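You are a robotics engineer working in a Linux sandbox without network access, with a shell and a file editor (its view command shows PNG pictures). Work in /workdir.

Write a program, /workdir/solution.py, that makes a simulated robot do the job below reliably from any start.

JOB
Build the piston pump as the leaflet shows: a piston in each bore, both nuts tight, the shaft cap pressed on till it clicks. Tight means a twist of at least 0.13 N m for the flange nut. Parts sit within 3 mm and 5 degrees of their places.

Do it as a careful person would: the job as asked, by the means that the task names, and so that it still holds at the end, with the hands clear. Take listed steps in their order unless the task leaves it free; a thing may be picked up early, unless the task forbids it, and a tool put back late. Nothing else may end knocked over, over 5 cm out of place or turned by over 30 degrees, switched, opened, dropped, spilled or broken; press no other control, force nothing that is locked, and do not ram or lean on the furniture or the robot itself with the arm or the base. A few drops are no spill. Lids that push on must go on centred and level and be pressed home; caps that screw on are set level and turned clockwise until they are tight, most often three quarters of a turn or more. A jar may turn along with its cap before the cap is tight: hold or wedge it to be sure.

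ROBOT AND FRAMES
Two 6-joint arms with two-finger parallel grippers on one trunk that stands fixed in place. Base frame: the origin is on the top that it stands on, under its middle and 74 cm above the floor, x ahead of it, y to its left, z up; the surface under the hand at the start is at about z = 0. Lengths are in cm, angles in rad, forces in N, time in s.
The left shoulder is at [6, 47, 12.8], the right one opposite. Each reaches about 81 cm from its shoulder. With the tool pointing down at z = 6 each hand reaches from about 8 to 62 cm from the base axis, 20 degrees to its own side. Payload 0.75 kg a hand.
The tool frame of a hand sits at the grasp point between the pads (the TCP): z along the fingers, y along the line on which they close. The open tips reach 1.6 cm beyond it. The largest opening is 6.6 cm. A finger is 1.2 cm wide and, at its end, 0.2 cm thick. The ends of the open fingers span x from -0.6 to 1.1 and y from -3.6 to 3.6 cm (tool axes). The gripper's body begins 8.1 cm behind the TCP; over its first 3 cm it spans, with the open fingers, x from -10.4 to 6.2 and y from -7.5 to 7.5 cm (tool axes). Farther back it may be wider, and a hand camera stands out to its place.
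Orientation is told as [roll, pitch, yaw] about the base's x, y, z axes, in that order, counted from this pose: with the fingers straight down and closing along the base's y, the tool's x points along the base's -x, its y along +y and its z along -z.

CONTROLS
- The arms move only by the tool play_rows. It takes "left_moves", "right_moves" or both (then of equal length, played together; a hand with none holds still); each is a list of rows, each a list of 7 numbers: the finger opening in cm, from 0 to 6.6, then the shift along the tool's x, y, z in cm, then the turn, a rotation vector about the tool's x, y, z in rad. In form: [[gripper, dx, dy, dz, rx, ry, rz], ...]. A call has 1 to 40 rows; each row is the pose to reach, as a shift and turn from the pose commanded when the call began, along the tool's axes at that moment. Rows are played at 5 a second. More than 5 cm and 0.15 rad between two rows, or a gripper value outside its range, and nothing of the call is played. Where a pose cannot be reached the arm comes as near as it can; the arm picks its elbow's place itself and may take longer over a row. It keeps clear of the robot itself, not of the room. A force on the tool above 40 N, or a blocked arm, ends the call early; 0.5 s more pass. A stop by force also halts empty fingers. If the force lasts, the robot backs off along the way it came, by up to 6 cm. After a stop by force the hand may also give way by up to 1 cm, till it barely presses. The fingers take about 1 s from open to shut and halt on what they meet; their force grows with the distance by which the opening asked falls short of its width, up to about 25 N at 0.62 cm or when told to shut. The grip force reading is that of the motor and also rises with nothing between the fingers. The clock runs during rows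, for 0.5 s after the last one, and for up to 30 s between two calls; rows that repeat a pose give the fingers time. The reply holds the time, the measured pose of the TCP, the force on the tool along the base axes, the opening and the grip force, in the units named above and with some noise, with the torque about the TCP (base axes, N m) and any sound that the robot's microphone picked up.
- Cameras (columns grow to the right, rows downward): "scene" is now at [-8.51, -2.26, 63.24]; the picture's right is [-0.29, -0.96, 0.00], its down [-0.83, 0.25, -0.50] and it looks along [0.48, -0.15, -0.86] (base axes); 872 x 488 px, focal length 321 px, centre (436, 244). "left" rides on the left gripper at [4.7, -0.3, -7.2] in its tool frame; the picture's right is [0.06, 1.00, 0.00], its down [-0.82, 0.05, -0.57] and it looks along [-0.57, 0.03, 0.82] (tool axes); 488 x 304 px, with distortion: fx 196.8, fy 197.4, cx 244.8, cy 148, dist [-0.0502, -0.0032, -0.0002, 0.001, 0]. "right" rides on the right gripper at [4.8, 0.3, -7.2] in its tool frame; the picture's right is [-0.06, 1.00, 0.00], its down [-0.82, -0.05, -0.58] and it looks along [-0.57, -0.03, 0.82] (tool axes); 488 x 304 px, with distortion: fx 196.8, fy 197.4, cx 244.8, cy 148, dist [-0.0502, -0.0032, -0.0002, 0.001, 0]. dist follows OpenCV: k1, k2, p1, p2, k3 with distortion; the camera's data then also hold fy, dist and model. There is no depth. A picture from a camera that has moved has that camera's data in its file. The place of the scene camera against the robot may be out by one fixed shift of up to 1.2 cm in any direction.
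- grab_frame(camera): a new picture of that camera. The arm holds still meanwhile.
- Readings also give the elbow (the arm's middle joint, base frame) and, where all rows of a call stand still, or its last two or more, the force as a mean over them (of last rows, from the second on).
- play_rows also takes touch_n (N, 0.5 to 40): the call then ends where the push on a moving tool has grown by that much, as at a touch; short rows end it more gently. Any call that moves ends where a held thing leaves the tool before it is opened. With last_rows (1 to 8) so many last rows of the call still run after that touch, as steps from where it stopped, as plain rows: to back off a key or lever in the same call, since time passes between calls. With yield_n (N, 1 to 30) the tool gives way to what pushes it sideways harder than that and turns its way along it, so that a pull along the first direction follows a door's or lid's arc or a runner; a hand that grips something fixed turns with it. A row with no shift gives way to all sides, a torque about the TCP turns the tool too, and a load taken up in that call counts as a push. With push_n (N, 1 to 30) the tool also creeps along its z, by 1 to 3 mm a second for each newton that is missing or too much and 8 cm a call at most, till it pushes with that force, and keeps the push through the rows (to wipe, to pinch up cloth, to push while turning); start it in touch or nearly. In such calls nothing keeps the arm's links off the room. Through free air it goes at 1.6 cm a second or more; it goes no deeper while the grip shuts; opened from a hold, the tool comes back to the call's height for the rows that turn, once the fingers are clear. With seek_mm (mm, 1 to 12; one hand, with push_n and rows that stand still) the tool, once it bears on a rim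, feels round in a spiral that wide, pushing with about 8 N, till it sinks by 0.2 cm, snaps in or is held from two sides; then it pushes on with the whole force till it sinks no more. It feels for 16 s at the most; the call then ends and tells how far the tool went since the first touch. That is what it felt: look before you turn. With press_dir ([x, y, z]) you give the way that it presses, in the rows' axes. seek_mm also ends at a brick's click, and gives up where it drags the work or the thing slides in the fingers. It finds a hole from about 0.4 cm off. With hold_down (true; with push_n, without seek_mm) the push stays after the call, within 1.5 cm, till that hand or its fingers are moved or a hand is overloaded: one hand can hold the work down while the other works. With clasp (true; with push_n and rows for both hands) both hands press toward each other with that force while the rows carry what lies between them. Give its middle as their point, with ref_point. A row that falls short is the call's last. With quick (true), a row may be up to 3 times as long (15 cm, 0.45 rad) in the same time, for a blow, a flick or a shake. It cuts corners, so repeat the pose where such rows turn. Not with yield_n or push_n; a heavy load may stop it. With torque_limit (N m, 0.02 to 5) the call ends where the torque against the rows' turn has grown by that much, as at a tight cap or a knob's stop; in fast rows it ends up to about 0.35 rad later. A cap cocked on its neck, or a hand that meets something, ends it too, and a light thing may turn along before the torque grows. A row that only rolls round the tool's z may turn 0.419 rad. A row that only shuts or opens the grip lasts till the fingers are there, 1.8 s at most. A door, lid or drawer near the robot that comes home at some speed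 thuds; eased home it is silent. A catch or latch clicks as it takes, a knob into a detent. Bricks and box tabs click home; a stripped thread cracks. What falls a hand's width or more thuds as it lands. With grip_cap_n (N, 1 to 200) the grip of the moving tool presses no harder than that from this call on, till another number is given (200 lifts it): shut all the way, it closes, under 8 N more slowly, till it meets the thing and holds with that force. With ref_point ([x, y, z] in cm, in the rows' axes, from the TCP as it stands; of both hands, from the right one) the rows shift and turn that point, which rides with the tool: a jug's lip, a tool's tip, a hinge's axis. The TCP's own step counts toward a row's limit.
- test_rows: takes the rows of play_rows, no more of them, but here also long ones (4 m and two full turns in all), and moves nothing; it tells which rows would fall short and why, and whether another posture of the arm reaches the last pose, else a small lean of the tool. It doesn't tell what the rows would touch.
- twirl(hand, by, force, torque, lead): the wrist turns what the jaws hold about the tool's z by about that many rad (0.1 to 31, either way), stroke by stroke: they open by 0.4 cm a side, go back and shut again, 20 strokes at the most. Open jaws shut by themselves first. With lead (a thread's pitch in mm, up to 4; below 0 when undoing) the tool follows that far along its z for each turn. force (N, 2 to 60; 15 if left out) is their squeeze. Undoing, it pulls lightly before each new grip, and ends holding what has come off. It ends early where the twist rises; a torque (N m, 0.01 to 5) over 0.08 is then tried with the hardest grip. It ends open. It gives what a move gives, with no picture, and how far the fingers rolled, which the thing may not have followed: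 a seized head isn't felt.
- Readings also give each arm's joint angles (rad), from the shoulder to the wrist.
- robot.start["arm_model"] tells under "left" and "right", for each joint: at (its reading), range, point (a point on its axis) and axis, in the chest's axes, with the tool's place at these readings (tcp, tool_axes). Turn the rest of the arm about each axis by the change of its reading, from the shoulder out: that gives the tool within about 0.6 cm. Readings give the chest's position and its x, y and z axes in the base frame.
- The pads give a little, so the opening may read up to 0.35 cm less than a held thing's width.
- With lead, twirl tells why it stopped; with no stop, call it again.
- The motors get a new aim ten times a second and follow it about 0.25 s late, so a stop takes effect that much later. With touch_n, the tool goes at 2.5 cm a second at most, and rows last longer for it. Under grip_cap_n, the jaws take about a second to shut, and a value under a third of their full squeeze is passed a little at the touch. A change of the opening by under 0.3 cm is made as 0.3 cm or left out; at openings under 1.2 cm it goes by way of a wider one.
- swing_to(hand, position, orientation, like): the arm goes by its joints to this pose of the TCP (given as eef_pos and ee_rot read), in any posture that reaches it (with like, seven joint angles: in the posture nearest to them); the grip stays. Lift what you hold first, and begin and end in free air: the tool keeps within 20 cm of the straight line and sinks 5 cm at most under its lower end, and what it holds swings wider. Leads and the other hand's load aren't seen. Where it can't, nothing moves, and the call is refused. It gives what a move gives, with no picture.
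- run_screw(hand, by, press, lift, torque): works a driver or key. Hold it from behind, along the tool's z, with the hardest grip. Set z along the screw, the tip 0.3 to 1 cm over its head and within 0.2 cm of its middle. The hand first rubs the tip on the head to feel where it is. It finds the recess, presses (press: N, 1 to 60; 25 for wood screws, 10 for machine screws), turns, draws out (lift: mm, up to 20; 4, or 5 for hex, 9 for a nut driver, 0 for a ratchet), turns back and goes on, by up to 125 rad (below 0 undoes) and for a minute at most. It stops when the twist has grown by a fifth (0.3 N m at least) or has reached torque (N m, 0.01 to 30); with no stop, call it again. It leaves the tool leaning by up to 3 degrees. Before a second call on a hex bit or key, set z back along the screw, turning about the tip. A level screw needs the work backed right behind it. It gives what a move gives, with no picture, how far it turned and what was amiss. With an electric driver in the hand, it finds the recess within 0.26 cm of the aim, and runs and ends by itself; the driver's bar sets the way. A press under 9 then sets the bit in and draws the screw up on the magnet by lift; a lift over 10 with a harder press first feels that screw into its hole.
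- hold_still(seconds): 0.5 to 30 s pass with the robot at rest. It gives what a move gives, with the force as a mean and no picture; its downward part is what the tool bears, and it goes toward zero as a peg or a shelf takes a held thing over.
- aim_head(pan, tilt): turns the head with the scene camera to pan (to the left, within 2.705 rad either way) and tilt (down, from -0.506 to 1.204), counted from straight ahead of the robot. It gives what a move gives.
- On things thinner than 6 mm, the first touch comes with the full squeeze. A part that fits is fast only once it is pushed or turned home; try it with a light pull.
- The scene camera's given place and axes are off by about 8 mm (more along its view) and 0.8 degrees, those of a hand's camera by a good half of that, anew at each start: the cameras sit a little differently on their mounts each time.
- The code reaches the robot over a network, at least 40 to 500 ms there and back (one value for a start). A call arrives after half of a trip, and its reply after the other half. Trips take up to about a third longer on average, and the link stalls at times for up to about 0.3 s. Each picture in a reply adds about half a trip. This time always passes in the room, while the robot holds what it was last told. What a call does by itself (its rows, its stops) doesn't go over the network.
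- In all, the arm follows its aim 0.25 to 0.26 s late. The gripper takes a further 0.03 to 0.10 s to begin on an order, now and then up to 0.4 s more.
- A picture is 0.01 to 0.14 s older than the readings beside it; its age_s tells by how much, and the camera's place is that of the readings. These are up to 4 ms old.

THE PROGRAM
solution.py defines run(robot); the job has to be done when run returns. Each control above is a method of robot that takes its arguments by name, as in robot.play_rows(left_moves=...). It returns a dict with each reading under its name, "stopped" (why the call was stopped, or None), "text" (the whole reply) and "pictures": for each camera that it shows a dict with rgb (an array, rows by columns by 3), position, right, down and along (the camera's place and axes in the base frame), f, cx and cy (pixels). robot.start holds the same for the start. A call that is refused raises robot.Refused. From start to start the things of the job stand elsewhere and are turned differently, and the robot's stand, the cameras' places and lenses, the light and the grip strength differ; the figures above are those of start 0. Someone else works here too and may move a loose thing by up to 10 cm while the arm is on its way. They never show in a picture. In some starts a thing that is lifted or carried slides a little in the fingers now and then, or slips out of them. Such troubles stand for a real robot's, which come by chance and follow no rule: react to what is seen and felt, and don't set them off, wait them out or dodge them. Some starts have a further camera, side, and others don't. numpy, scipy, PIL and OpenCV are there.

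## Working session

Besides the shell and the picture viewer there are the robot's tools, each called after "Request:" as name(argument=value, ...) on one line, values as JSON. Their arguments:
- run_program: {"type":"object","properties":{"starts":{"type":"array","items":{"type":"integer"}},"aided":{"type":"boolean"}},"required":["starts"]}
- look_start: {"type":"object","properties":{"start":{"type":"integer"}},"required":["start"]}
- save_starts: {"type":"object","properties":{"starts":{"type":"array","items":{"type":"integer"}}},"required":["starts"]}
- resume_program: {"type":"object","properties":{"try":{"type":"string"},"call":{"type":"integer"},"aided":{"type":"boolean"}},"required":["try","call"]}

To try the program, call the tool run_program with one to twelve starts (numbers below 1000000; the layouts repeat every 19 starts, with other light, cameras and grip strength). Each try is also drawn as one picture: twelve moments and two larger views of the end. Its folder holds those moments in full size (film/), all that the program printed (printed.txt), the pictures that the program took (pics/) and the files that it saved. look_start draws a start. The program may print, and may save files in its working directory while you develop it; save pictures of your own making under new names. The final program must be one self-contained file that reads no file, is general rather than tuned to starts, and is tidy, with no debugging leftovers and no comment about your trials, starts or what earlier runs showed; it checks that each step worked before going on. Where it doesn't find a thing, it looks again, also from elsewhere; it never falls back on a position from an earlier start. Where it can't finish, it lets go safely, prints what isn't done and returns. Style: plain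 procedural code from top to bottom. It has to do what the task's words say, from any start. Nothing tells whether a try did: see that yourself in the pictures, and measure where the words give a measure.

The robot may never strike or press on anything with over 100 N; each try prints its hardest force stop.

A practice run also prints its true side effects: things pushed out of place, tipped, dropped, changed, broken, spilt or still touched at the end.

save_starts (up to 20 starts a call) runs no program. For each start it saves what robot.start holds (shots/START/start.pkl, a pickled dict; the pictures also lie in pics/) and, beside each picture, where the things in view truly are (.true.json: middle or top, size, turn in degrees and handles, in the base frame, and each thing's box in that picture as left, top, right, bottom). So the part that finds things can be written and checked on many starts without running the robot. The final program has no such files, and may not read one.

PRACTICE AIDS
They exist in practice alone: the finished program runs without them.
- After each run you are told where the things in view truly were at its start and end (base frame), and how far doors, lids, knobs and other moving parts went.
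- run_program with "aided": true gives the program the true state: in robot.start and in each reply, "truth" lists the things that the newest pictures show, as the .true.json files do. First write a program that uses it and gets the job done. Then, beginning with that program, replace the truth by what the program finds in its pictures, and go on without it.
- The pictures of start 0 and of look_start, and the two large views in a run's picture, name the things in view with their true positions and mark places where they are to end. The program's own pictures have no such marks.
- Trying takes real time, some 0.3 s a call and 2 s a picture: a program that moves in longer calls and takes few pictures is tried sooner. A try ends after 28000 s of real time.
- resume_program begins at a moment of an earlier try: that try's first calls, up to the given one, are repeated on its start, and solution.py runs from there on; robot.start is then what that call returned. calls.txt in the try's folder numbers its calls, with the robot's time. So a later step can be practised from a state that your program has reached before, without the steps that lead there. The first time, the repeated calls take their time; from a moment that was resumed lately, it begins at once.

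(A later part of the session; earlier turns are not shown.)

```bash
cd /workdir; ls runs | tail -5; ls runs/028_start0 | head -80; wc -l dev/src/*.py; cat runs/028_start0/printed.txt | head -200
```

```text
024_start0
025_start0
026_start0
027_start0
028_start0
calls.txt
ck.pkl
film
film.png
log.pkl
o168.jpg
o170.jpg
o174.jpg
o176.jpg
o178.jpg
o183.jpg
o185.jpg
o187.jpg
o189.jpg
o191.jpg
o197.jpg
o199.jpg
o201.jpg
o203.jpg
o215.jpg
o227.jpg
o232.jpg
o236.jpg
o241.jpg
pics
printed.txt
solution.py
  192 dev/src/a_geometry.py
  276 dev/src/b_arm.py
  203 dev/src/c_vision.py
  177 dev/src/d_find.py
  183 dev/src/e_plan.py
   30 dev/src/f_search.py
  186 dev/src/g_work.py
 1247 total
MOVE piston 1 left cost 0.51 tilt 0.00
  travel 167 miss [-0.028  0.183 -0.037] lead [-10 -23   4   1   0  -2] [0.0, -5.1, 0.7]
  look 168
    fit piston rack  0.65/0.77 [ 0.095  0.062  0.066  0.001 -0.002  0.001]
    fit piston 1     0.62/0.84 [ 0.017 -0.    -0.03   0.001  0.    -0.   ]
    dive 169 [1.2 0.4 0.3] rot [ 4. -2.  0.] n 1 trim [-3. -0.  1.  2.  3. -4.]
  look 170
    fit left fingers 0.73/1.00 [-0.001 -0.002  0.001 -0.    -0.    -0.   ]
    fit piston rack  0.65/0.75 [ 0.003 -0.008  0.018 -0.001 -0.001 -0.   ]
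    fit piston 1     0.62/0.85 [ 0.013  0.004 -0.032  0.001 -0.001  0.   ]
    dive 171 [-0.6 -0.5 -0. ] rot [-4.  2.  1.] n 2 trim [-1. -1.  2.  1.  1. -2.]
  grip 172 0 -> width 1.43 force 24.6 dq [ 0  1  1  0 -2  0] [-0.2, 0.8, 10.5]
  look 174
    fit piston 1     0.58/0.93 [ 0.01   0.088  0.007  0.019 -0.003  0.   ]
== checkpoint piston 1 taken call 174 t 252.3 cpu 1
  travel 175 miss [ 0.113 -0.093 -0.072] lead [  5  -3 -21  -2   6   1] [-4.5, 10.5, -3.8]
  look 176
    fit piston 1     0.59/0.93 [ 0.021  0.007  0.013  0.004  0.    -0.   ]
    fit base         0.85/0.26 [-0.055 -0.003 -0.03  -0.     0.001 -0.   ]
    fit retainer     0.89/0.91 [-0.006 -0.007  0.014  0.002 -0.003 -0.   ]
    fit barrel       0.42/0.16 [-0.005 -0.012 -0.001  0.002 -0.002 -0.   ]
    dive 177 [ 0.3 -0.6  0.7] rot [7. 1. 1.] n 1 trim [ 0.  7. -9.  2.  9. -1.]
  look 178
    fit piston 1     0.61/0.90 [-0.014  0.007 -0.027  0.003  0.001  0.   ]
    fit base         0.84/0.24 [ 0.045 -0.007 -0.069  0.    -0.001 -0.   ]
    fit retainer     0.87/0.80 [-0.008 -0.009  0.013  0.    -0.003  0.   ]
    fit barrel       0.53/0.16 [-0.001 -0.002  0.001  0.    -0.001 -0.   ]
    dive 179 [ 0.3  0.2 -0.3] rot [-2.  1.  1.] n 2 trim [ 1.  5. -7.  1.  8. -1.]
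     creep [0.6 0.2 1. ]
    dive 180 [ 0.8 -0.1  1. ] rot [1. 1. 1.] n 3 trim [ 1.  4. -4.  0.  7. -1.]
     creep [ 1.1 -0.1  2.3]
    dive 181 [0.1 0.2 0.1] rot [-1.  1. -1.] n 4 trim [ 1.  4. -3.  0.  6. -1.]
     creep [0.3 0.2 1.4]
     creep [-0.1  0.  -0.4]
  look 183
    fit retainer     0.84/0.76 [-0.004  0.012  0.031  0.01  -0.015  0.002]
     tilt merit 0.84 [ 0.009 -0.006  0.018 -0.015  0.009  0.002]
     creep [-0.2  0.2 -1.2]
  look 185
    fit retainer     0.86/0.73 [-0.025 -0.019  0.024  0.014 -0.013  0.002]
     tilt merit 0.86 [ 0.015  0.03   0.015 -0.018  0.006  0.002]
     creep [-0.6  0.4 -1.9]
  look 187
    fit retainer     0.86/0.73 [-0.021 -0.018  0.022  0.014 -0.017  0.001]
     tilt merit 0.86 [ 0.012  0.026  0.007 -0.02   0.01   0.001]
     creep [-0.6  0.5 -2.2]
  look 189
    fit retainer     0.88/0.73 [-0.016 -0.02   0.094 -0.005 -0.051  0.002]
     tilt merit 0.88 [ 0.005  0.027  0.022 -0.016  0.048  0.002]
   STUCK
    dive 190 [-0.6  0.4  0.1] rot [-1.  1. -1.] n 4 trim [ 1.  4. -3.  0.  6. -1.]
  look 191
    fit piston 1     0.54/0.93 [ 0.     0.002 -0.022  0.001  0.001 -0.   ]
    fit base         0.81/0.25 [-0.01   0.008  0.014  0.     0.    -0.   ]
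    fit retainer     0.83/0.77 [-0.079 -0.075  0.026  0.005 -0.008  0.046]
    fit barrel       0.68/0.11 [-0.002 -0.041  0.002 -0.001 -0.    -0.001]
    dive 192 [-0.5 -0.  -0.7] rot [-0. -0.  0.] n 5 trim [ 1.  5. -5.  0.  7. -1.]
     creep [-0.3 -0.   0.6]
     creep [-0.6 -0.1  0.1]
    dive 194 [-0.5  0.2  0.6] rot [-1. -1.  0.] n 6 trim [ 1.  5. -5.  0.  6. -1.]
     creep [-0.3  0.2  1.9]
    dive 195 [ 0.2  0.4 -0.3] rot [-0. -0. -1.] n 7 trim [ 1.  5. -5.  0.  6. -1.]
     creep [0.4 0.4 1. ]
     creep [-0.2  0.4 -0.5]
  look 197
    fit retainer     0.85/0.70 [-0.026  0.003 -0.002  0.018 -0.003 -0.001]
     tilt merit 0.85 [ 0.025  0.005  0.004 -0.018 -0.004 -0.001]
     creep [-0.4  0.4 -1.2]
  look 199
    fit retainer     0.84/0.69 [-0.005 -0.022  0.011  0.005 -0.01  -0.003]
     tilt merit 0.84 [-0.004  0.018 -0.001 -0.009  0.008 -0.003]
     creep [-0.7  0.4 -1.7]
  look 201
    fit retainer     0.83/0.68 [-0.009 -0.026  0.019 -0.003 -0.008 -0.004]
     tilt merit 0.83 [-0.001  0.021  0.006 -0.001  0.009 -0.004]
     creep [-0.7  0.4 -2. ]
  look 203
    fit retainer     0.84/0.68 [-0.009  0.011  0.003 -0.004 -0.006  0.007]
     tilt merit 0.84 [ 0.013  0.003 -0.008  0.002  0.007  0.007]
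    dive 204 [-0.3  1.3  1.1] rot [-1.  2. -2.] n 7 trim [ 1.  5. -5.  0.  6. -1.]
     creep [-0.   1.3  2.4]
    dive 205 [0.2 1.7 0.6] rot [ 1.  3. -2.] n 8 trim [ 0.  5. -5. -0.  7. -1.]
     creep [0.5 1.7 1.9]
    dive 206 [0.3 1.6 0.6] rot [-0.  1. -3.] n 9 trim [-1.  5. -4. -1.  6. -1.]
     creep [0.6 1.6 1.9]
    dive 207 [0.9 1.2 0.4] rot [ 4.  1. -3.] n 10 trim [-1.  5. -3. -0.  7. -1.]
     creep [1.2 1.2 1.7]
    dive 208 [1.6 1.2 0. ] rot [ 4.  3. -4.] n 11 trim [-2.  4. -3. -1.  7. -0.]
     creep [1.8 1.2 1.3]
    dive 209 [0.1 1.1 0.1] rot [-1.  2.  2.] n 12 trim [-2.  4. -2. -1.  7. -1.]
     creep [0.3 1.1 1.4]
    dive 210 [0.  0.9 0.2] rot [ 0.  2. -1.] n 13 trim [-2.  4. -3. -2.  8. -1.]
     creep [0.3 0.9 1.5]
    dive 211 [-0.7  0.8  0.7] rot [-4.  1.  2.] n 14 trim [-2.  4. -2. -2.  6. -1.]
     creep [-0.4  0.8  2. ]
    dive 212 [ 0.5  1.1 -0.2] rot [ 1.  2. -0.] n 15 trim [-3.  4. -2. -3.  7. -1.]
     creep [0.8 1.1 1.1]
    dive 213 [-0.3  1.2 -0.6] rot [-1.  2.  3.] n 16 trim [-3.  5. -3. -3.  7. -2.]
     creep [-0.   1.2  0.7]
   STUCK
    dive 214 [-0.9 -0.3 -1. ] rot [-3. -3.  2.] n 16 trim [-3.  5. -3. -3.  7. -2.]
  look 215
    fit piston 1     0.50/0.78 [0.022 0.034 0.014 0.002 0.005 0.   ]
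    fit base         0.86/0.26 [-0.039  0.011 -0.022  0.     0.001 -0.   ]
    fit retainer     0.34/0.70 [ 0.054  0.033 -0.01  -0.001  0.003  0.059]
    fit barrel       0.71/0.10 [-0.061  0.074 -0.003 -0.001 -0.002 -0.001]
    dive 216 [1.4 0.7 2.1] rot [ 4.  0. -2.] n 17 trim [-3.  4. -1. -3.  6. -2.]
     creep [1.6 0.7 3.4]
    dive 217 [0.1 1.1 2.2] rot [ 1.  2. -3.] n 18 trim [-4.  5.  0. -3.  5. -2.]
     creep [0.3 1.1 3.5]
    dive 218 [-0.3  0.4  2.2] rot [1. 2. 0.] n 19 trim [-4.  6.  0. -3.  5. -2.]
     creep [-0.1  0.4  3.5]
    dive 219 [ 0.3 -0.6  2. ] rot [ 6.  1. -2.] n 20 trim [-4.  7. -0. -3.  5. -2.]
     creep [ 0.5 -0.6  3.3]
    dive 220 [1.  0.5 1.4] rot [4. 0. 0.] n 21 trim [-4.  7.  1. -3.  5. -2.]
     creep [1.3 0.5 2.7]
    dive 221 [ 1.  -0.4  1.4] rot [3. 2. 1.] n 22 trim [-4.  7.  2. -3.  5. -2.]
     creep [ 1.3 -0.4  2.7]
    dive 222 [-0.7 -0.9 -0.4] rot [-2. -3. -2.] n 23 trim [-4.  7.  2. -2.  4. -1.]
     creep [-0.4 -0.9  0.9]
    dive 223 [-0.1 -0.9 -0.8] rot [-1.  1.  2.] n 24 trim [-3.  7.  2. -3.  5. -1.]
     creep [ 0.2 -0.9  0.5]
    dive 224 [-0.  -1.5 -1.2] rot [ 0. -1.  0.] n 25 trim [-3.  7.  1. -2.  6. -1.]
     creep [ 0.2 -1.5  0.1]
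    dive 225 [-1.  -1.5 -1.1] rot [-2. -4.  0.] n 26 trim [-2.  7. -0. -2.  6. -0.]
     creep [-0.8 -1.5  0.2]
   STUCK
    dive 226 [-1.5 -1.6 -2.9] rot [-6. -4.  0.] n 26 trim [-2.  7. -0. -2.  6. -0.]
  look 227
    fit piston 1     0.28/0.60 [-0.029  0.021 -0.006  0.005 -0.     0.   ]
    fit base         0.83/0.27 [ 0.023 -0.008 -0.009 -0.001 -0.001 -0.   ]
    fit retainer     0.38/0.65 [ 0.051  0.209  0.012 -0.011 -0.001 -0.168]
    fit barrel       0.60/0.19 [-0.019  0.069  0.005  0.013 -0.004 -0.003]
    dive 228 [-0.7 -0.8 -1.9] rot [-3. -4.  2.] n 27 trim [-2.  6. -1. -1.  6. -1.]
     creep [-0.4 -0.8 -0.6]
     creep [-0.2  0.2 -1.1]
    dive 230 [0.2 0.3 5.2] rot [ 7.  1. -0.] n 27 trim [-2.  6. -1. -1.  6. -1.]
   wanted 2.40 at [ 0.067  0.027  2.917  0.    -0.02   0.   ] [2.4, -4.4, 17.9]
   STUCK
    dive 231 [-1.5 -0.8 -2.4] rot [-6. -2.  0.] n 27 trim [-2.  6. -1. -1.  6. -1.]
  look 232
    fit piston 1     0.30/0.62 [ 0.006 -0.055 -0.008 -0.01  -0.002 -0.001]
    fit base         0.83/0.27 [-0.005 -0.006 -0.016  0.    -0.001  0.   ]
    fit retainer     0.42/0.62 [ 0.06  -0.02   0.     0.004 -0.001 -0.135]
    fit barrel       0.58/0.19 [0.02  0.006 0.005 0.004 0.002 0.007]
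    dive 233 [-0.6 -1.5 -2.6] rot [-3. -4.  3.] n 28 trim [-2.  6. -2. -1.  7. -1.]
     creep [-0.4 -1.5 -1.3]
    dive 234 [ 0.7 -1.1  4.9] rot [6. 1. 2.] n 28 trim [-2.  6. -2. -1.  7. -1.]
   wanted 2.40 at [-0.06  -0.001  2.888  0.001 -0.022 -0.002] [0.0, -2.6, 14.4]
   STUCK
    dive 235 [-1.2 -0.2 -3.6] rot [-8. -5.  2.] n 28 trim [-2.  6. -2. -1.  7. -1.]
  look 236
    fit piston 1     0.25/0.62 [ 0.008 -0.054  0.007 -0.009 -0.001 -0.   ]
    fit base         0.78/0.28 [-0.018  0.01  -0.007  0.001 -0.001 -0.   ]
    fit retainer     0.48/0.63 [-0.078  0.062 -0.005 -0.009 -0.012  0.071]
    fit barrel       0.51/0.19 [ 0.031 -0.006 -0.003 -0.001 -0.002  0.01 ]
    dive 237 [-0.8 -0.  -1.4] rot [-3. -2.  0.] n 29 trim [-2.  5. -3. -1.  7. -1.]
     creep [-0.6 -0.  -0.1]
     creep [-0.9 -0.2 -0.9]
    dive 239 [ 0.5 -0.1  4.9] rot [ 4. -1.  0.] n 29 trim [-2.  5. -3. -1.  7. -1.]
   wanted 2.40 at [-0.011 -0.168  2.899  0.004 -0.022  0.   ] [2.4, -3.1, 16.9]
   STUCK
    dive 240 [-0.6 -1.5 -0.8] rot [-3. -3.  2.] n 29 trim [-2.  5. -3. -1.  7. -1.]
  look 241
    fit piston 1     0.21/0.62 [-0.014  0.025 -0.017  0.005 -0.001  0.   ]
    fit base         0.82/0.27 [ 0.001 -0.006 -0.005  0.     0.    -0.   ]
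    fit retainer     0.42/0.65 [ 0.046  0.061  0.005 -0.003 -0.006  0.033]
    fit barrel       0.58/0.20 [-0.011  0.018 -0.001 -0.003  0.008  0.008]
    dive 242 [-0.7 -1.6 -1.4] rot [-7. -2.  3.] n 30 trim [-1.  4. -2. -1.  5. -1.]
     creep [-0.4 -1.6 -0.1]
     creep [-0.4 -1.7 -0.6]
     creep [-0.7 -1.7 -1.1]
    dive 245 [ 0.1 -0.   2.1] rot [-3.  2.  1.] n 30 trim [-1.  4. -2. -1.  5. -1.]
   wanted 2.40 at [ 0.065  0.076  2.641  0.016 -0.014 -0.001] [0.0, -3.9, 7.4]
    dive 246 [ 2.4  0.8 11.9] rot [15.  8.  1.] n 30 trim [-1.  4. -2. -1.  5. -1.]
   wanted 1.30 at [ 0.162  0.083  2.519  0.019 -0.033 -0.001] [2.1, -4.8, 19.6]
   JAMMED
== checkpoint piston 1 call 246 t 376.7 cpu 3
```

```bash
cd /workdir/dev; cat src/a_geometry.py src/b_arm.py
```

```text
"""Assembles the piston pump with two arms and their hand cameras.

Every thing has an edge model. Fitting these models to the pictures feeds one Kalman filter, which holds the poses
of the things together with the errors of the arms and cameras. Lengths are in cm, angles in rad.
"""
import cv2
import numpy as np
from scipy.spatial.transform import Rotation

HANDS = ('left', 'right')
ARMS = {}
BODIES = {}
STATE = {}
TURN = 2 * np.pi
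inv = np.linalg.inv
norm = np.linalg.norm


# ---------------------------------------------------------------- poses

def frame(position=(0, 0, 0), rotation=(0, 0, 0)):
    pose = np.eye(4)
    pose[:3, :3] = cv2.Rodrigues(np.array(rotation, float))[0]
    pose[:3, 3] = position
    return pose


def upright(x=0.0, y=0.0, z=0.0, yaw=0.0):
    return frame((x, y, z), (0, 0, yaw))


def raised(pose, height):
    return upright(z=height) @ pose


def twist(pose):
    return np.r_[pose[:3, 3], Rotation.from_matrix(pose[:3, :3]).as_rotvec()]


def adjoint(pose):
    turn = pose[:3, :3]
    return np.block([[turn, np.cross(pose[:3, 3], turn.T).T], [np.zeros((3, 3)), turn]])


def moved(pose, points):
    return points @ pose[:3, :3].T + pose[:3, 3]


def yaw_of(pose):
    return np.arctan2(pose[1, 0], pose[0, 0])


def lean_of(pose):
    return np.arccos(np.clip(pose[2, 2], -1, 1))


def wrapped(angle, period=TURN):
    return (angle + period / 2) % period - period / 2


def polar(radius, angle):
    return radius * np.cos(angle), radius * np.sin(angle)


# ---------------------------------------------------------------- shapes
# A shape is a list of pieces: ('edge', points with tangents), ('wall', an upright cylinder whose outline depends
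# on the view) and ('solid', the faces of a convex volume, which hides edges and is kept clear of).

FACES = 22


def ring(radius, z, x=0.0, y=0.0, start=0.0, end=TURN):
    count = int(np.clip(radius * (end - start) / 0.3, 6, 44))
    angle = start + (end - start) * (np.arange(count) + 0.5) / count
    cos, sin = np.cos(angle), np.sin(angle)
    return [('edge', np.c_[x + radius * cos, y + radius * sin, z + 0 * cos, -sin, cos, 0 * cos])]


def line(first, last, spacing=0.6):
    first, span = np.array(first, float), np.subtract(last, first)
    count = int(np.clip(norm(span) / spacing, 3, 28))
    share = (np.arange(count)[:, None] + 0.5) / count
    return [('edge', np.c_[first + share * span, np.tile(span / norm(span), (count, 1))])]


def outline(corners, z):
    return [piece for k in range(len(corners)) for piece in line((*corners[k - 1], z), (*corners[k], z))]


def solid(faces):
    faces = np.array(faces, float)
    return [('solid', np.resize(faces / norm(faces[:, :3], axis=1, keepdims=True), (FACES, 4)))]


def prism(angles, reaches, bottom, top, x=0.0, y=0.0):
    cos, sin = np.cos(angles), np.sin(angles)
    return solid([*np.c_[cos, sin, 0 * cos, reaches + x * cos + y * sin], (0, 0, 1, top), (0, 0, -1, -bottom)])


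def cuboid(length, width, bottom, top, x=0.0, y=0.0):
    return prism(np.arange(4) * TURN / 4, np.array([length, width, length, width]) / 2, bottom, top, x, y)


def block(length, width, bottom, top, x=0.0, y=0.0):
    corners = [(x + a * length / 2, y + b * width / 2) for a, b in ((-1, -1), (1, -1), (1, 1), (-1, 1))]
    return outline(corners, top) + cuboid(length, width, bottom, top, x, y)


def rod(radius, bottom, top, x=0.0, y=0.0):
    return [('wall', (x, y, radius, bottom, top))] + prism(np.arange(20) * TURN / 20, radius * 0.99, bottom, top, x, y)


def disc(radius, bottom, top, x=0.0, y=0.0):
    return rod(radius, bottom, top, x, y) + ring(radius, top, x, y) + ring(radius, bottom, x, y)


def seven_holes(radius, z):
    return [piece for k in range(7) for piece in ring(radius, z, *polar(BORE_CIRCLE, k * TURN / 7))]


def flange(bottom, top):
    bend = np.arccos((4.0 - 1.6) / STUD)
    pieces = []
    for z in (bottom, top):
        for side, base in ((1, 0.0), (-1, np.pi)):
            pieces += ring(1.6, z, side * STUD, 0, base - bend, base + bend)
            pieces += ring(4.0, z, 0, 0, base + bend, base + np.pi - bend)
            for flank in (base + bend, base - bend):
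                x, y = polar(1.6, flank)
                pieces += line((*polar(4.0, flank), z), (side * STUD + x, y, z))
    half = np.array([-bend, -0.8, -0.4, 0, 0.4, 0.8, bend, 1.45, 1.69])
    angles = np.r_[half, half + np.pi]
    return pieces + prism(angles, np.maximum(4.0, STUD * np.abs(np.cos(angles)) + 1.6) - 0.03, bottom, top)


def fingers(opening):
    pieces = []
    for side in (1, -1):
        y = opening / 2
        pieces += line((0.915, side * (y + 0.299), 1.4), (1.505, side * (y + 1.616), -1.6), 0.22)
        pieces += line((0.0, side * (y - 0.009), 1.628), (0.75, side * (y + 0.007), 1.66), 0.15)
        pieces += line((-0.195, side * (y + 0.019), 1.4), (-2.318, side * (y + 0.605), -4.4), 0.22)
        pieces += solid([(0, 0, 1, 1.6), (0, 0, -1, 7.0), (1, 0, 0.197, 1.17), (-1, 0, 0.366, 0.69),
                         (0, -side, -0.101, -y - 0.18), (0, side, 0.439, y + 0.89)])
        pieces += cuboid(2.6, 2.5, -7.0, -2.6, 1.3, side * (y + 1.7))
    return pieces


STUD = 6.8
BORE_CIRCLE = 2.1
PISTON_SOCKETS = [(-6, -2), (-2, -2), (2, -2), (6, -2), (-4, 2), (0, 2), (4, 2)]
SHAPES = {
    'base': block(22, 12, 0, 1.2) + flange(1.2, 4.0) + rod(0.79, 4.0, 5.5) + ring(0.66, 5.6)
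    + [piece for x in (-1, 1) for piece in rod(0.49, 4.0, 6.9, x * STUD) + ring(0.41, 7.0, x * STUD)
       + cuboid(1.5, 2.0, 1.2, 2.8, x * 2.1, -4.2) + ring(0.75, 1.3, x * 10, 5) + ring(0.75, 1.3, x * 10, -5)],
    'plate rack': block(25, 8, 0, 1.2),
    'piston rack': block(17, 8.4, 0, 1.2) + [piece for at in PISTON_SOCKETS for piece in block(2.4, 2.4, 1.2, 3, *at)],
    'shaft rack': block(16, 9, 0, 1.2) + block(3.2, 3.2, 1.2, 4, 5.5, 2.2),
    'valve plate': disc(2.88, 0, 0.6) + ring(0.91, 0.6)
    + [piece for r in (1.83, 2.36) for a in (0, np.pi) for piece in ring(r, 0.6, start=a + 0.5, end=a + 2.6)],
    'barrel': disc(2.88, 0, 3.97) + rod(1.0, 4, 5) + ring(1.0, 5) + ring(0.87, 5) + seven_holes(0.6, 3.97),
    'collar': disc(1.49, 0, 0.9) + rod(1.25, 0.9, 1.4) + ring(1.25, 1.4) + ring(1.09, 1.4),
    'retainer': disc(2.88, 0, 0.4) + ring(1.325, 0.4) + seven_holes(0.61, 0.4),
    'piston': disc(0.79, 4.35, 4.7) + rod(0.54, 0.1, 4.35) + ring(0.5, 0.05),
    'shaft': rod(0.79, 0.1, 10.7) + ring(0.72, 10.78) + ring(0.75, 0.05),
    'thrust plate': disc(2.88, 0, 0.6) + ring(0.91, 0.6),
    'bearing': disc(1.74, 0, 1.1) + ring(0.87, 1.1) + ring(1.12, 1.1) + ring(1.43, 1.1),
    'housing': flange(0, 1.2) + disc(3.58, 1.2, 7.8) + disc(2.39, 7.8, 9.8) + ring(0.95, 9.8)
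    + ring(0.54, 1.2, STUD) + ring(0.54, 1.2, -STUD),
    'nut': rod(1.09, 0, 0.2) + ring(1.09, 0.2) + ring(0.5, 1.4) + prism(np.arange(6) * TURN / 6 + TURN / 12, 0.84, 0, 1.4)
    + outline([polar(0.98, k * TURN / 6) for k in range(6)], 1.4),
    'cap': disc(1.09, 0, 1.9),
    'leaflet': [piece for x in (-21, 21) for piece in line((x, 0, 0), (x, 15.3, 26.4), 1.5)]
    + line((-21, 0, 0.1), (21, 0, 0.1), 1.5) + line((-21, 15.3, 26.4), (21, 15.3, 26.4), 1.5)
    + solid([(1, 0, 0, 21), (-1, 0, 0, 21), (0, 0, -1, 0), (0, 0, 1, 26.5), (0, -26.4, 15.3, 0), (0, 26.5, 3.7, 511)]),
}
RACKS = {
    'plate rack': {'valve plate': (-8.5, 0, 2.4), 'retainer': (0, 0, 2.4), 'thrust plate': (8.5, 0, 2.4)},
    'piston rack': {f'piston {k + 1}': (*at, 1.2) for k, at in enumerate(PISTON_SOCKETS)},
    'shaft rack': {'collar': (-5.5, 2.2, 1.2), 'bearing': (0, 2.0, 1.2), 'shaft': (5.5, 2.2, 1.2),
                   'nut 1': (-5.5, -2.6, 1.2), 'nut 2': (-0.5, -2.6, 1.2), 'cap': (4.5, -2.8, 1.2)},
}


def kind_of(name):
    return name.rstrip(' 1234567')


def pieces_of(shape, kind):
    return [data for sort, data in shape if sort == kind]


# ---------------------------------------------------------------- arm geometry

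LOWEST = np.array([-2.95, -1.70, 0.10, -2.95, 0.15, -2.92])
HIGHEST = np.array([2.95, 1.17, 3.00, 2.95, 2.15, 2.92])
POINTING_DOWN = np.diag([-1.0, 1.0, -1.0, 1.0])


def about_y(angle):
    cos, sin = np.cos(angle), np.sin(angle)
    return np.array([[cos, 0, sin], [0, 1, 0], [-sin, 0, cos]])


def about_z(angle):
    cos, sin = np.cos(angle), np.sin(angle)
    return np.array([[cos, -sin, 0], [sin, cos, 0], [0, 0, 1]])


def links(hand, q):
    """The tool's pose at these joint angles, with a point on each joint's axis and the axes."""
    upper = about_z(q[0]) @ about_y(q[1])
    fore = upper @ about_y(q[2]) @ about_z(q[3])
    tool = np.eye(4)
    tool[:3, :3] = fore @ about_y(q[4]) @ about_z(q[5])
    shoulder = ARMS[hand]['shoulder']
    elbow = shoulder + upper @ (6, 0, 30)
    wrist = elbow + 30 * fore[:, 2]
    tool[:3, 3] = wrist + 20 * tool[:3, 2]
    return (tool, np.array([shoulder, shoulder, elbow, wrist, wrist, wrist]),
            np.array([(0, 0, 1), upper[:, 1], upper[:, 1], fore[:, 2], fore[:, 1], tool[:3, 2]]))


def joints_for(hand, tool):
    wrist = tool[:3, 3] - 20 * tool[:3, 2] - ARMS[hand]['shoulder']
    upper, crank = np.hypot(6, 30), np.arctan2(6, 30)
    bend = np.arccos(np.clip((wrist @ wrist - upper ** 2 - 900) / (60 * upper), -1, 1))
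    waist = np.arctan2(wrist[1], wrist[0])
    rise = np.arctan2(np.hypot(*wrist[:2]), wrist[2]) - np.arctan2(30 * np.sin(bend), upper + 30 * np.cos(bend))
    rest = (about_z(waist) @ about_y(rise + bend)).T @ tool[:3, :3]
    return np.array([waist, rise - crank, bend + crank, np.arctan2(rest[1, 2], rest[0, 2]),
                     np.arccos(np.clip(rest[2, 2], -1, 1)), np.arctan2(rest[2, 1], -rest[2, 0])])


def in_range(q, margin=0.0):
    return bool(np.all(q > LOWEST + margin) and np.all(q < HIGHEST - margin) and q[2] > 0.45 + margin)


def error_terms(q):
    """How the eight error parameters (six offsets, and the sag of shoulder and elbow) show in the joints."""
    terms = np.eye(6, 8)
    terms[2, 7] = np.sin(q[1] + q[2]) - 0.8
    terms[1, 6] = np.sin(q[1] + 0.2) + 0.6 * terms[2, 7] - 0.4
    return terms


def true_tool(hand, q):
    """Where the tool truly is when the motors read q."""
    arm = ARMS[hand]
    tool = links(hand, q + error_terms(q) @ arm['errors'][:8])[0]
    return frame(arm['errors'][8:11]) @ tool @ frame(arm['errors'][11:14], arm['errors'][14:])


def motor_angles(hand, tool):
    """What the motors must read for the tool to be truly at this pose."""
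    errors = ARMS[hand]['errors']
    q = joints_for(hand, frame(-errors[8:11]) @ tool @ inv(frame(errors[11:14], errors[14:])))
    return q - error_terms(q) @ errors[:8]


def tool_pose(position, heading, tilt=0.0):
    """The tool at a position, its camera looking along the heading, its fingers tilted that way from straight down."""
    return upright(*position, heading) @ frame(rotation=(0, -tilt, 0)) @ POINTING_DOWN


def bearing_from(hand, point):
    shoulder = ARMS[hand]['shoulder']
    return np.arctan2(point[1] - shoulder[1], point[0] - shoulder[0])


def range_from(hand, point):
    return norm(point[:2] - ARMS[hand]['shoulder'][:2])


# ---------------------------------------------------------------- the filter

SLOT = 6
DRIFT = np.array([0.06, 0.06, 0.06, 0.003, 0.003, 0.003])
ARM_DOUBT = np.r_[0.015, 0.015, 0.015, 0.03, 0.03, 0.03, 0.008, 0.008, 0.6, 0.6, 0.6, DRIFT]
MOUNT_DOUBT = (0.3, 0.3, 0.55, 0.006, 0.006, 0.006)
MOUNTS = {'left': frame((4.76, -0.28, -7.15), (-0.4898, -0.4619, 1.4594)),
          'right': frame((4.76, 0.29, -7.15), (-0.4686, -0.4981, 1.5740))}


def new_slot(size):
    used = len(STATE['cov'])
    STATE['cov'] = np.pad(STATE['cov'], (0, size))
    return slice(used, used + size)


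def forget(slot, doubt):
    STATE['cov'][slot, :] = 0
    STATE['cov'][:, slot] = 0
    STATE['cov'][slot, slot] = np.diag(np.square(doubt))


def loosen(name, doubt, about=np.eye(4)):
    """Adds doubt to a body's pose, given in a frame that is placed relative to the body."""
    slot, spread = BODIES[name]['slot'], adjoint(about) * doubt
    STATE['cov'][slot, slot] += spread @ spread.T


def place_body(name, parent, pose, doubt):
    """Enters a body, or enters it anew, at a pose relative to its parent: another body, a hand or the room (None)."""
    slot = BODIES[name]['slot'] if name in BODIES else STATE['spare'].pop() if STATE['spare'] else new_slot(SLOT)
    BODIES[name] = {'parent': parent, 'pose': pose, 'slot': slot}
    forget(slot, doubt)


def pose_of(name):
    if name is None:
        return np.eye(4)
    if name in ARMS:
        return true_tool(name, ARMS[name]['q'])
    return pose_of(BODIES[name]['parent']) @ BODIES[name]['pose']


def sensitivity(name):
    """How a body's pose in the room changes with the filter's state."""
    if name is None:
        return np.zeros((6, len(STATE['cov'])))
    if name in BODIES:
        result = sensitivity(BODIES[name]['parent'])
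        result[:, BODIES[name]['slot']] += adjoint(pose_of(name))
        return result
    arm = ARMS[name]
    terms = error_terms(arm['q'])
    _, points, axes = links(name, arm['q'] + terms @ arm['errors'][:8])
    result = sensitivity(None)
    result[:, arm['slot']] = np.c_[np.c_[np.cross(points, axes), axes].T @ terms, np.eye(6, 3), adjoint(pose_of(name))]
    return result


def relative(name, other):
    """A body's pose as seen from another, how that changes with the state, and its covariance."""
    pose = pose_of(name)
    change = adjoint(inv(pose)) @ (sensitivity(name) - sensitivity(other))
    return inv(pose_of(other)) @ pose, change, change @ STATE['cov'] @ change.T + 1e-9 * np.eye(6)


def take_in(name, other, pose, cov):
    """Updates the filter with a better pose and covariance of one body relative to another."""
    _, change, prior = relative(name, other)
    gain = STATE['cov'] @ change.T @ inv(prior)
    for _ in range(3):
        step = gain @ twist(inv(pose_of(name)) @ pose_of(other) @ pose)
        for arm in ARMS.values():
            arm['errors'] = arm['errors'] + step[arm['slot']]
        for body in BODIES.values():
            body['pose'] = body['pose'] @ frame(step[body['slot']][:3], step[body['slot']][3:])
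    result = STATE['cov'] - gain @ (prior - cov) @ gain.T
    STATE['cov'] = (result + result.T) / 2


def let_drift(hand, keep):
    """The part of an arm's error that its model does not explain fades and is renewed as the arm moves."""
    arm = ARMS[hand]
    slot = slice(arm['slot'].stop - SLOT, arm['slot'].stop)
    arm['errors'][-SLOT:] *= keep
    STATE['cov'][slot, :] *= keep
    STATE['cov'][:, slot] *= keep
    STATE['cov'][slot, slot] += np.diag((1 - keep ** 2) * DRIFT ** 2)


def read_tool(reply, hand):
    turn = Rotation.from_euler('xyz', reply[hand + '_ee_rot']).as_rotvec()
    return frame(reply[hand + '_eef_pos'], turn) @ POINTING_DOWN


def note(reply):
    for hand, arm in ARMS.items():
        q = joints_for(hand, read_tool(reply, hand))
        let_drift(hand, np.exp(-0.002 - norm(q - arm['q']) / 0.5))
        arm['q'], arm['width'] = q, reply[hand + '_width']
    return reply


def begin(robot):
    start = robot.start
    STATE.update(robot=robot, cov=np.zeros((0, 0)), spare=[])
    for hand in HANDS:
        arm = ARMS[hand] = {'shoulder': np.round(np.add(start['chest position'], start['arm_model'][hand]['point'][1]), 1),
                            'errors': np.zeros(len(ARM_DOUBT)), 'slot': new_slot(len(ARM_DOUBT)), 'trims': {},
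                            'width': start[hand + '_width'], 'opening': OPEN, 'held': None}
        tool = read_tool(start, hand)
        arm['q'] = arm['command'] = joints_for(hand, tool)
        arm['camera shift'] = start['pictures'][hand]['position'] - (tool @ MOUNTS[hand])[:3, 3]
        forget(arm['slot'], ARM_DOUBT)
        place_body(hand + ' camera', hand, MOUNTS[hand], MOUNT_DOUBT)
        place_body(hand + ' fingers', hand, np.eye(4), np.full(6, 1e-4))


# ---------------------------------------------------------------- moving

OPEN = 6.6
# How far a command has to lead its joint to lower or to raise the angle, and how that grows with the arm's reach.
LEAD = np.array([[-4, -32, -14, -4, -5, -4], [4, -2, 1, 4, 6, 4]]) / 1000
LEAD_PER_CM = np.array([[0, -0.85, 0, 0, 0, 0], [0, -0.4, 0, 0, 0, 0]]) / 1000
ROWS_PER_CALL = 28


def send(hand, commands, **options):
    """Plays joint commands as rows, with the opening last asked for."""
    arm = ARMS[hand]
    while True:
        batch, commands = commands[:ROWS_PER_CALL], commands[ROWS_PER_CALL:]
        back = inv(links(hand, arm['command'])[0])
        rows = [[float(arm['opening']), *twist(back @ links(hand, q)[0]).tolist()] for q in batch]
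        reply = note(STATE['robot'].play_rows(**{hand + '_moves': rows}, **options))
        arm['command'] = arm['q'] if reply['stopped'] else batch[-1]
        if reply['stopped'] or not len(commands):
            return reply


def leads(hand, q):
    """The leads that lower, hold and raise each joint's angle in this posture."""
    lower, higher = LEAD + LEAD_PER_CM * (range_from(hand, links(hand, q)[1][3]) - 35)
    return np.array([lower, (lower + higher) / 2, higher])


def follow(hand, path, **options):
    """Runs through joint angles, with each command leading its joint by what friction takes in that direction."""
    rest, way, commands = ARMS[hand]['q'], np.ones(6, int), []
    for q in path:
        going = np.abs(q - rest) > 0.0008
        way, rest = np.where(going, 2 * (q > rest), way), np.where(going, q, rest)
        commands.append(q + leads(hand, q)[way, np.arange(6)])
    return send(hand, commands, **options)


def timed(hand, path, speed):
    """Resamples a dense joint path into rows of at most that many cm, easing in and out."""
    tools = [links(hand, q)[0] for q in path]
    steps = np.array([twist(inv(a) @ b) for a, b in zip(tools, tools[1:])])
    lengths = np.maximum(norm(steps[:, :3], axis=1) / speed, norm(steps[:, 3:], axis=1) / 0.095)
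    along = np.r_[0, np.cumsum(lengths + 1e-9)]
    count = int(np.ceil(along[-1] + min(1.4, along[-1] * 0.7)))
    pace = np.minimum(1, 0.45 * np.minimum(np.arange(count) + 1, np.arange(count, 0, -1)))
    marks = np.cumsum(pace) / pace.sum() * along[-1]
    return np.array([np.interp(marks, along, column) for column in np.transpose(path)]).T


def straight(hand, first, last):
    """Joint angles along a straight line between two true poses of the tool."""
    change = twist(inv(first) @ last)
    count = 2 + int(max(norm(change[:3]), norm(change[3:]) * 15))
    return [motor_angles(hand, first @ frame(change[:3] * k, change[3:] * k)) for k in np.linspace(0, 1, count)]


def slide(hand, tool, speed=2.0):
    return follow(hand, timed(hand, straight(hand, pose_of(hand), tool), speed))


def set_grip(hand, opening, **options):
    ARMS[hand]['opening'] = opening
    return send(hand, [ARMS[hand]['command']] * 3, **options)


def swing(hand, tool):
    """A move by the robot's own planner, after which the commanded pose is known exactly."""
    arm = ARMS[hand]
    q = motor_angles(hand, tool)
    goal = links(hand, q)[0] @ POINTING_DOWN
    note(STATE['robot'].swing_to(hand=hand, position=goal[:3, 3].tolist(),
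                                 orientation=Rotation.from_matrix(goal[:3, :3]).as_euler('xyz').tolist()))
    arm['command'] = q
```

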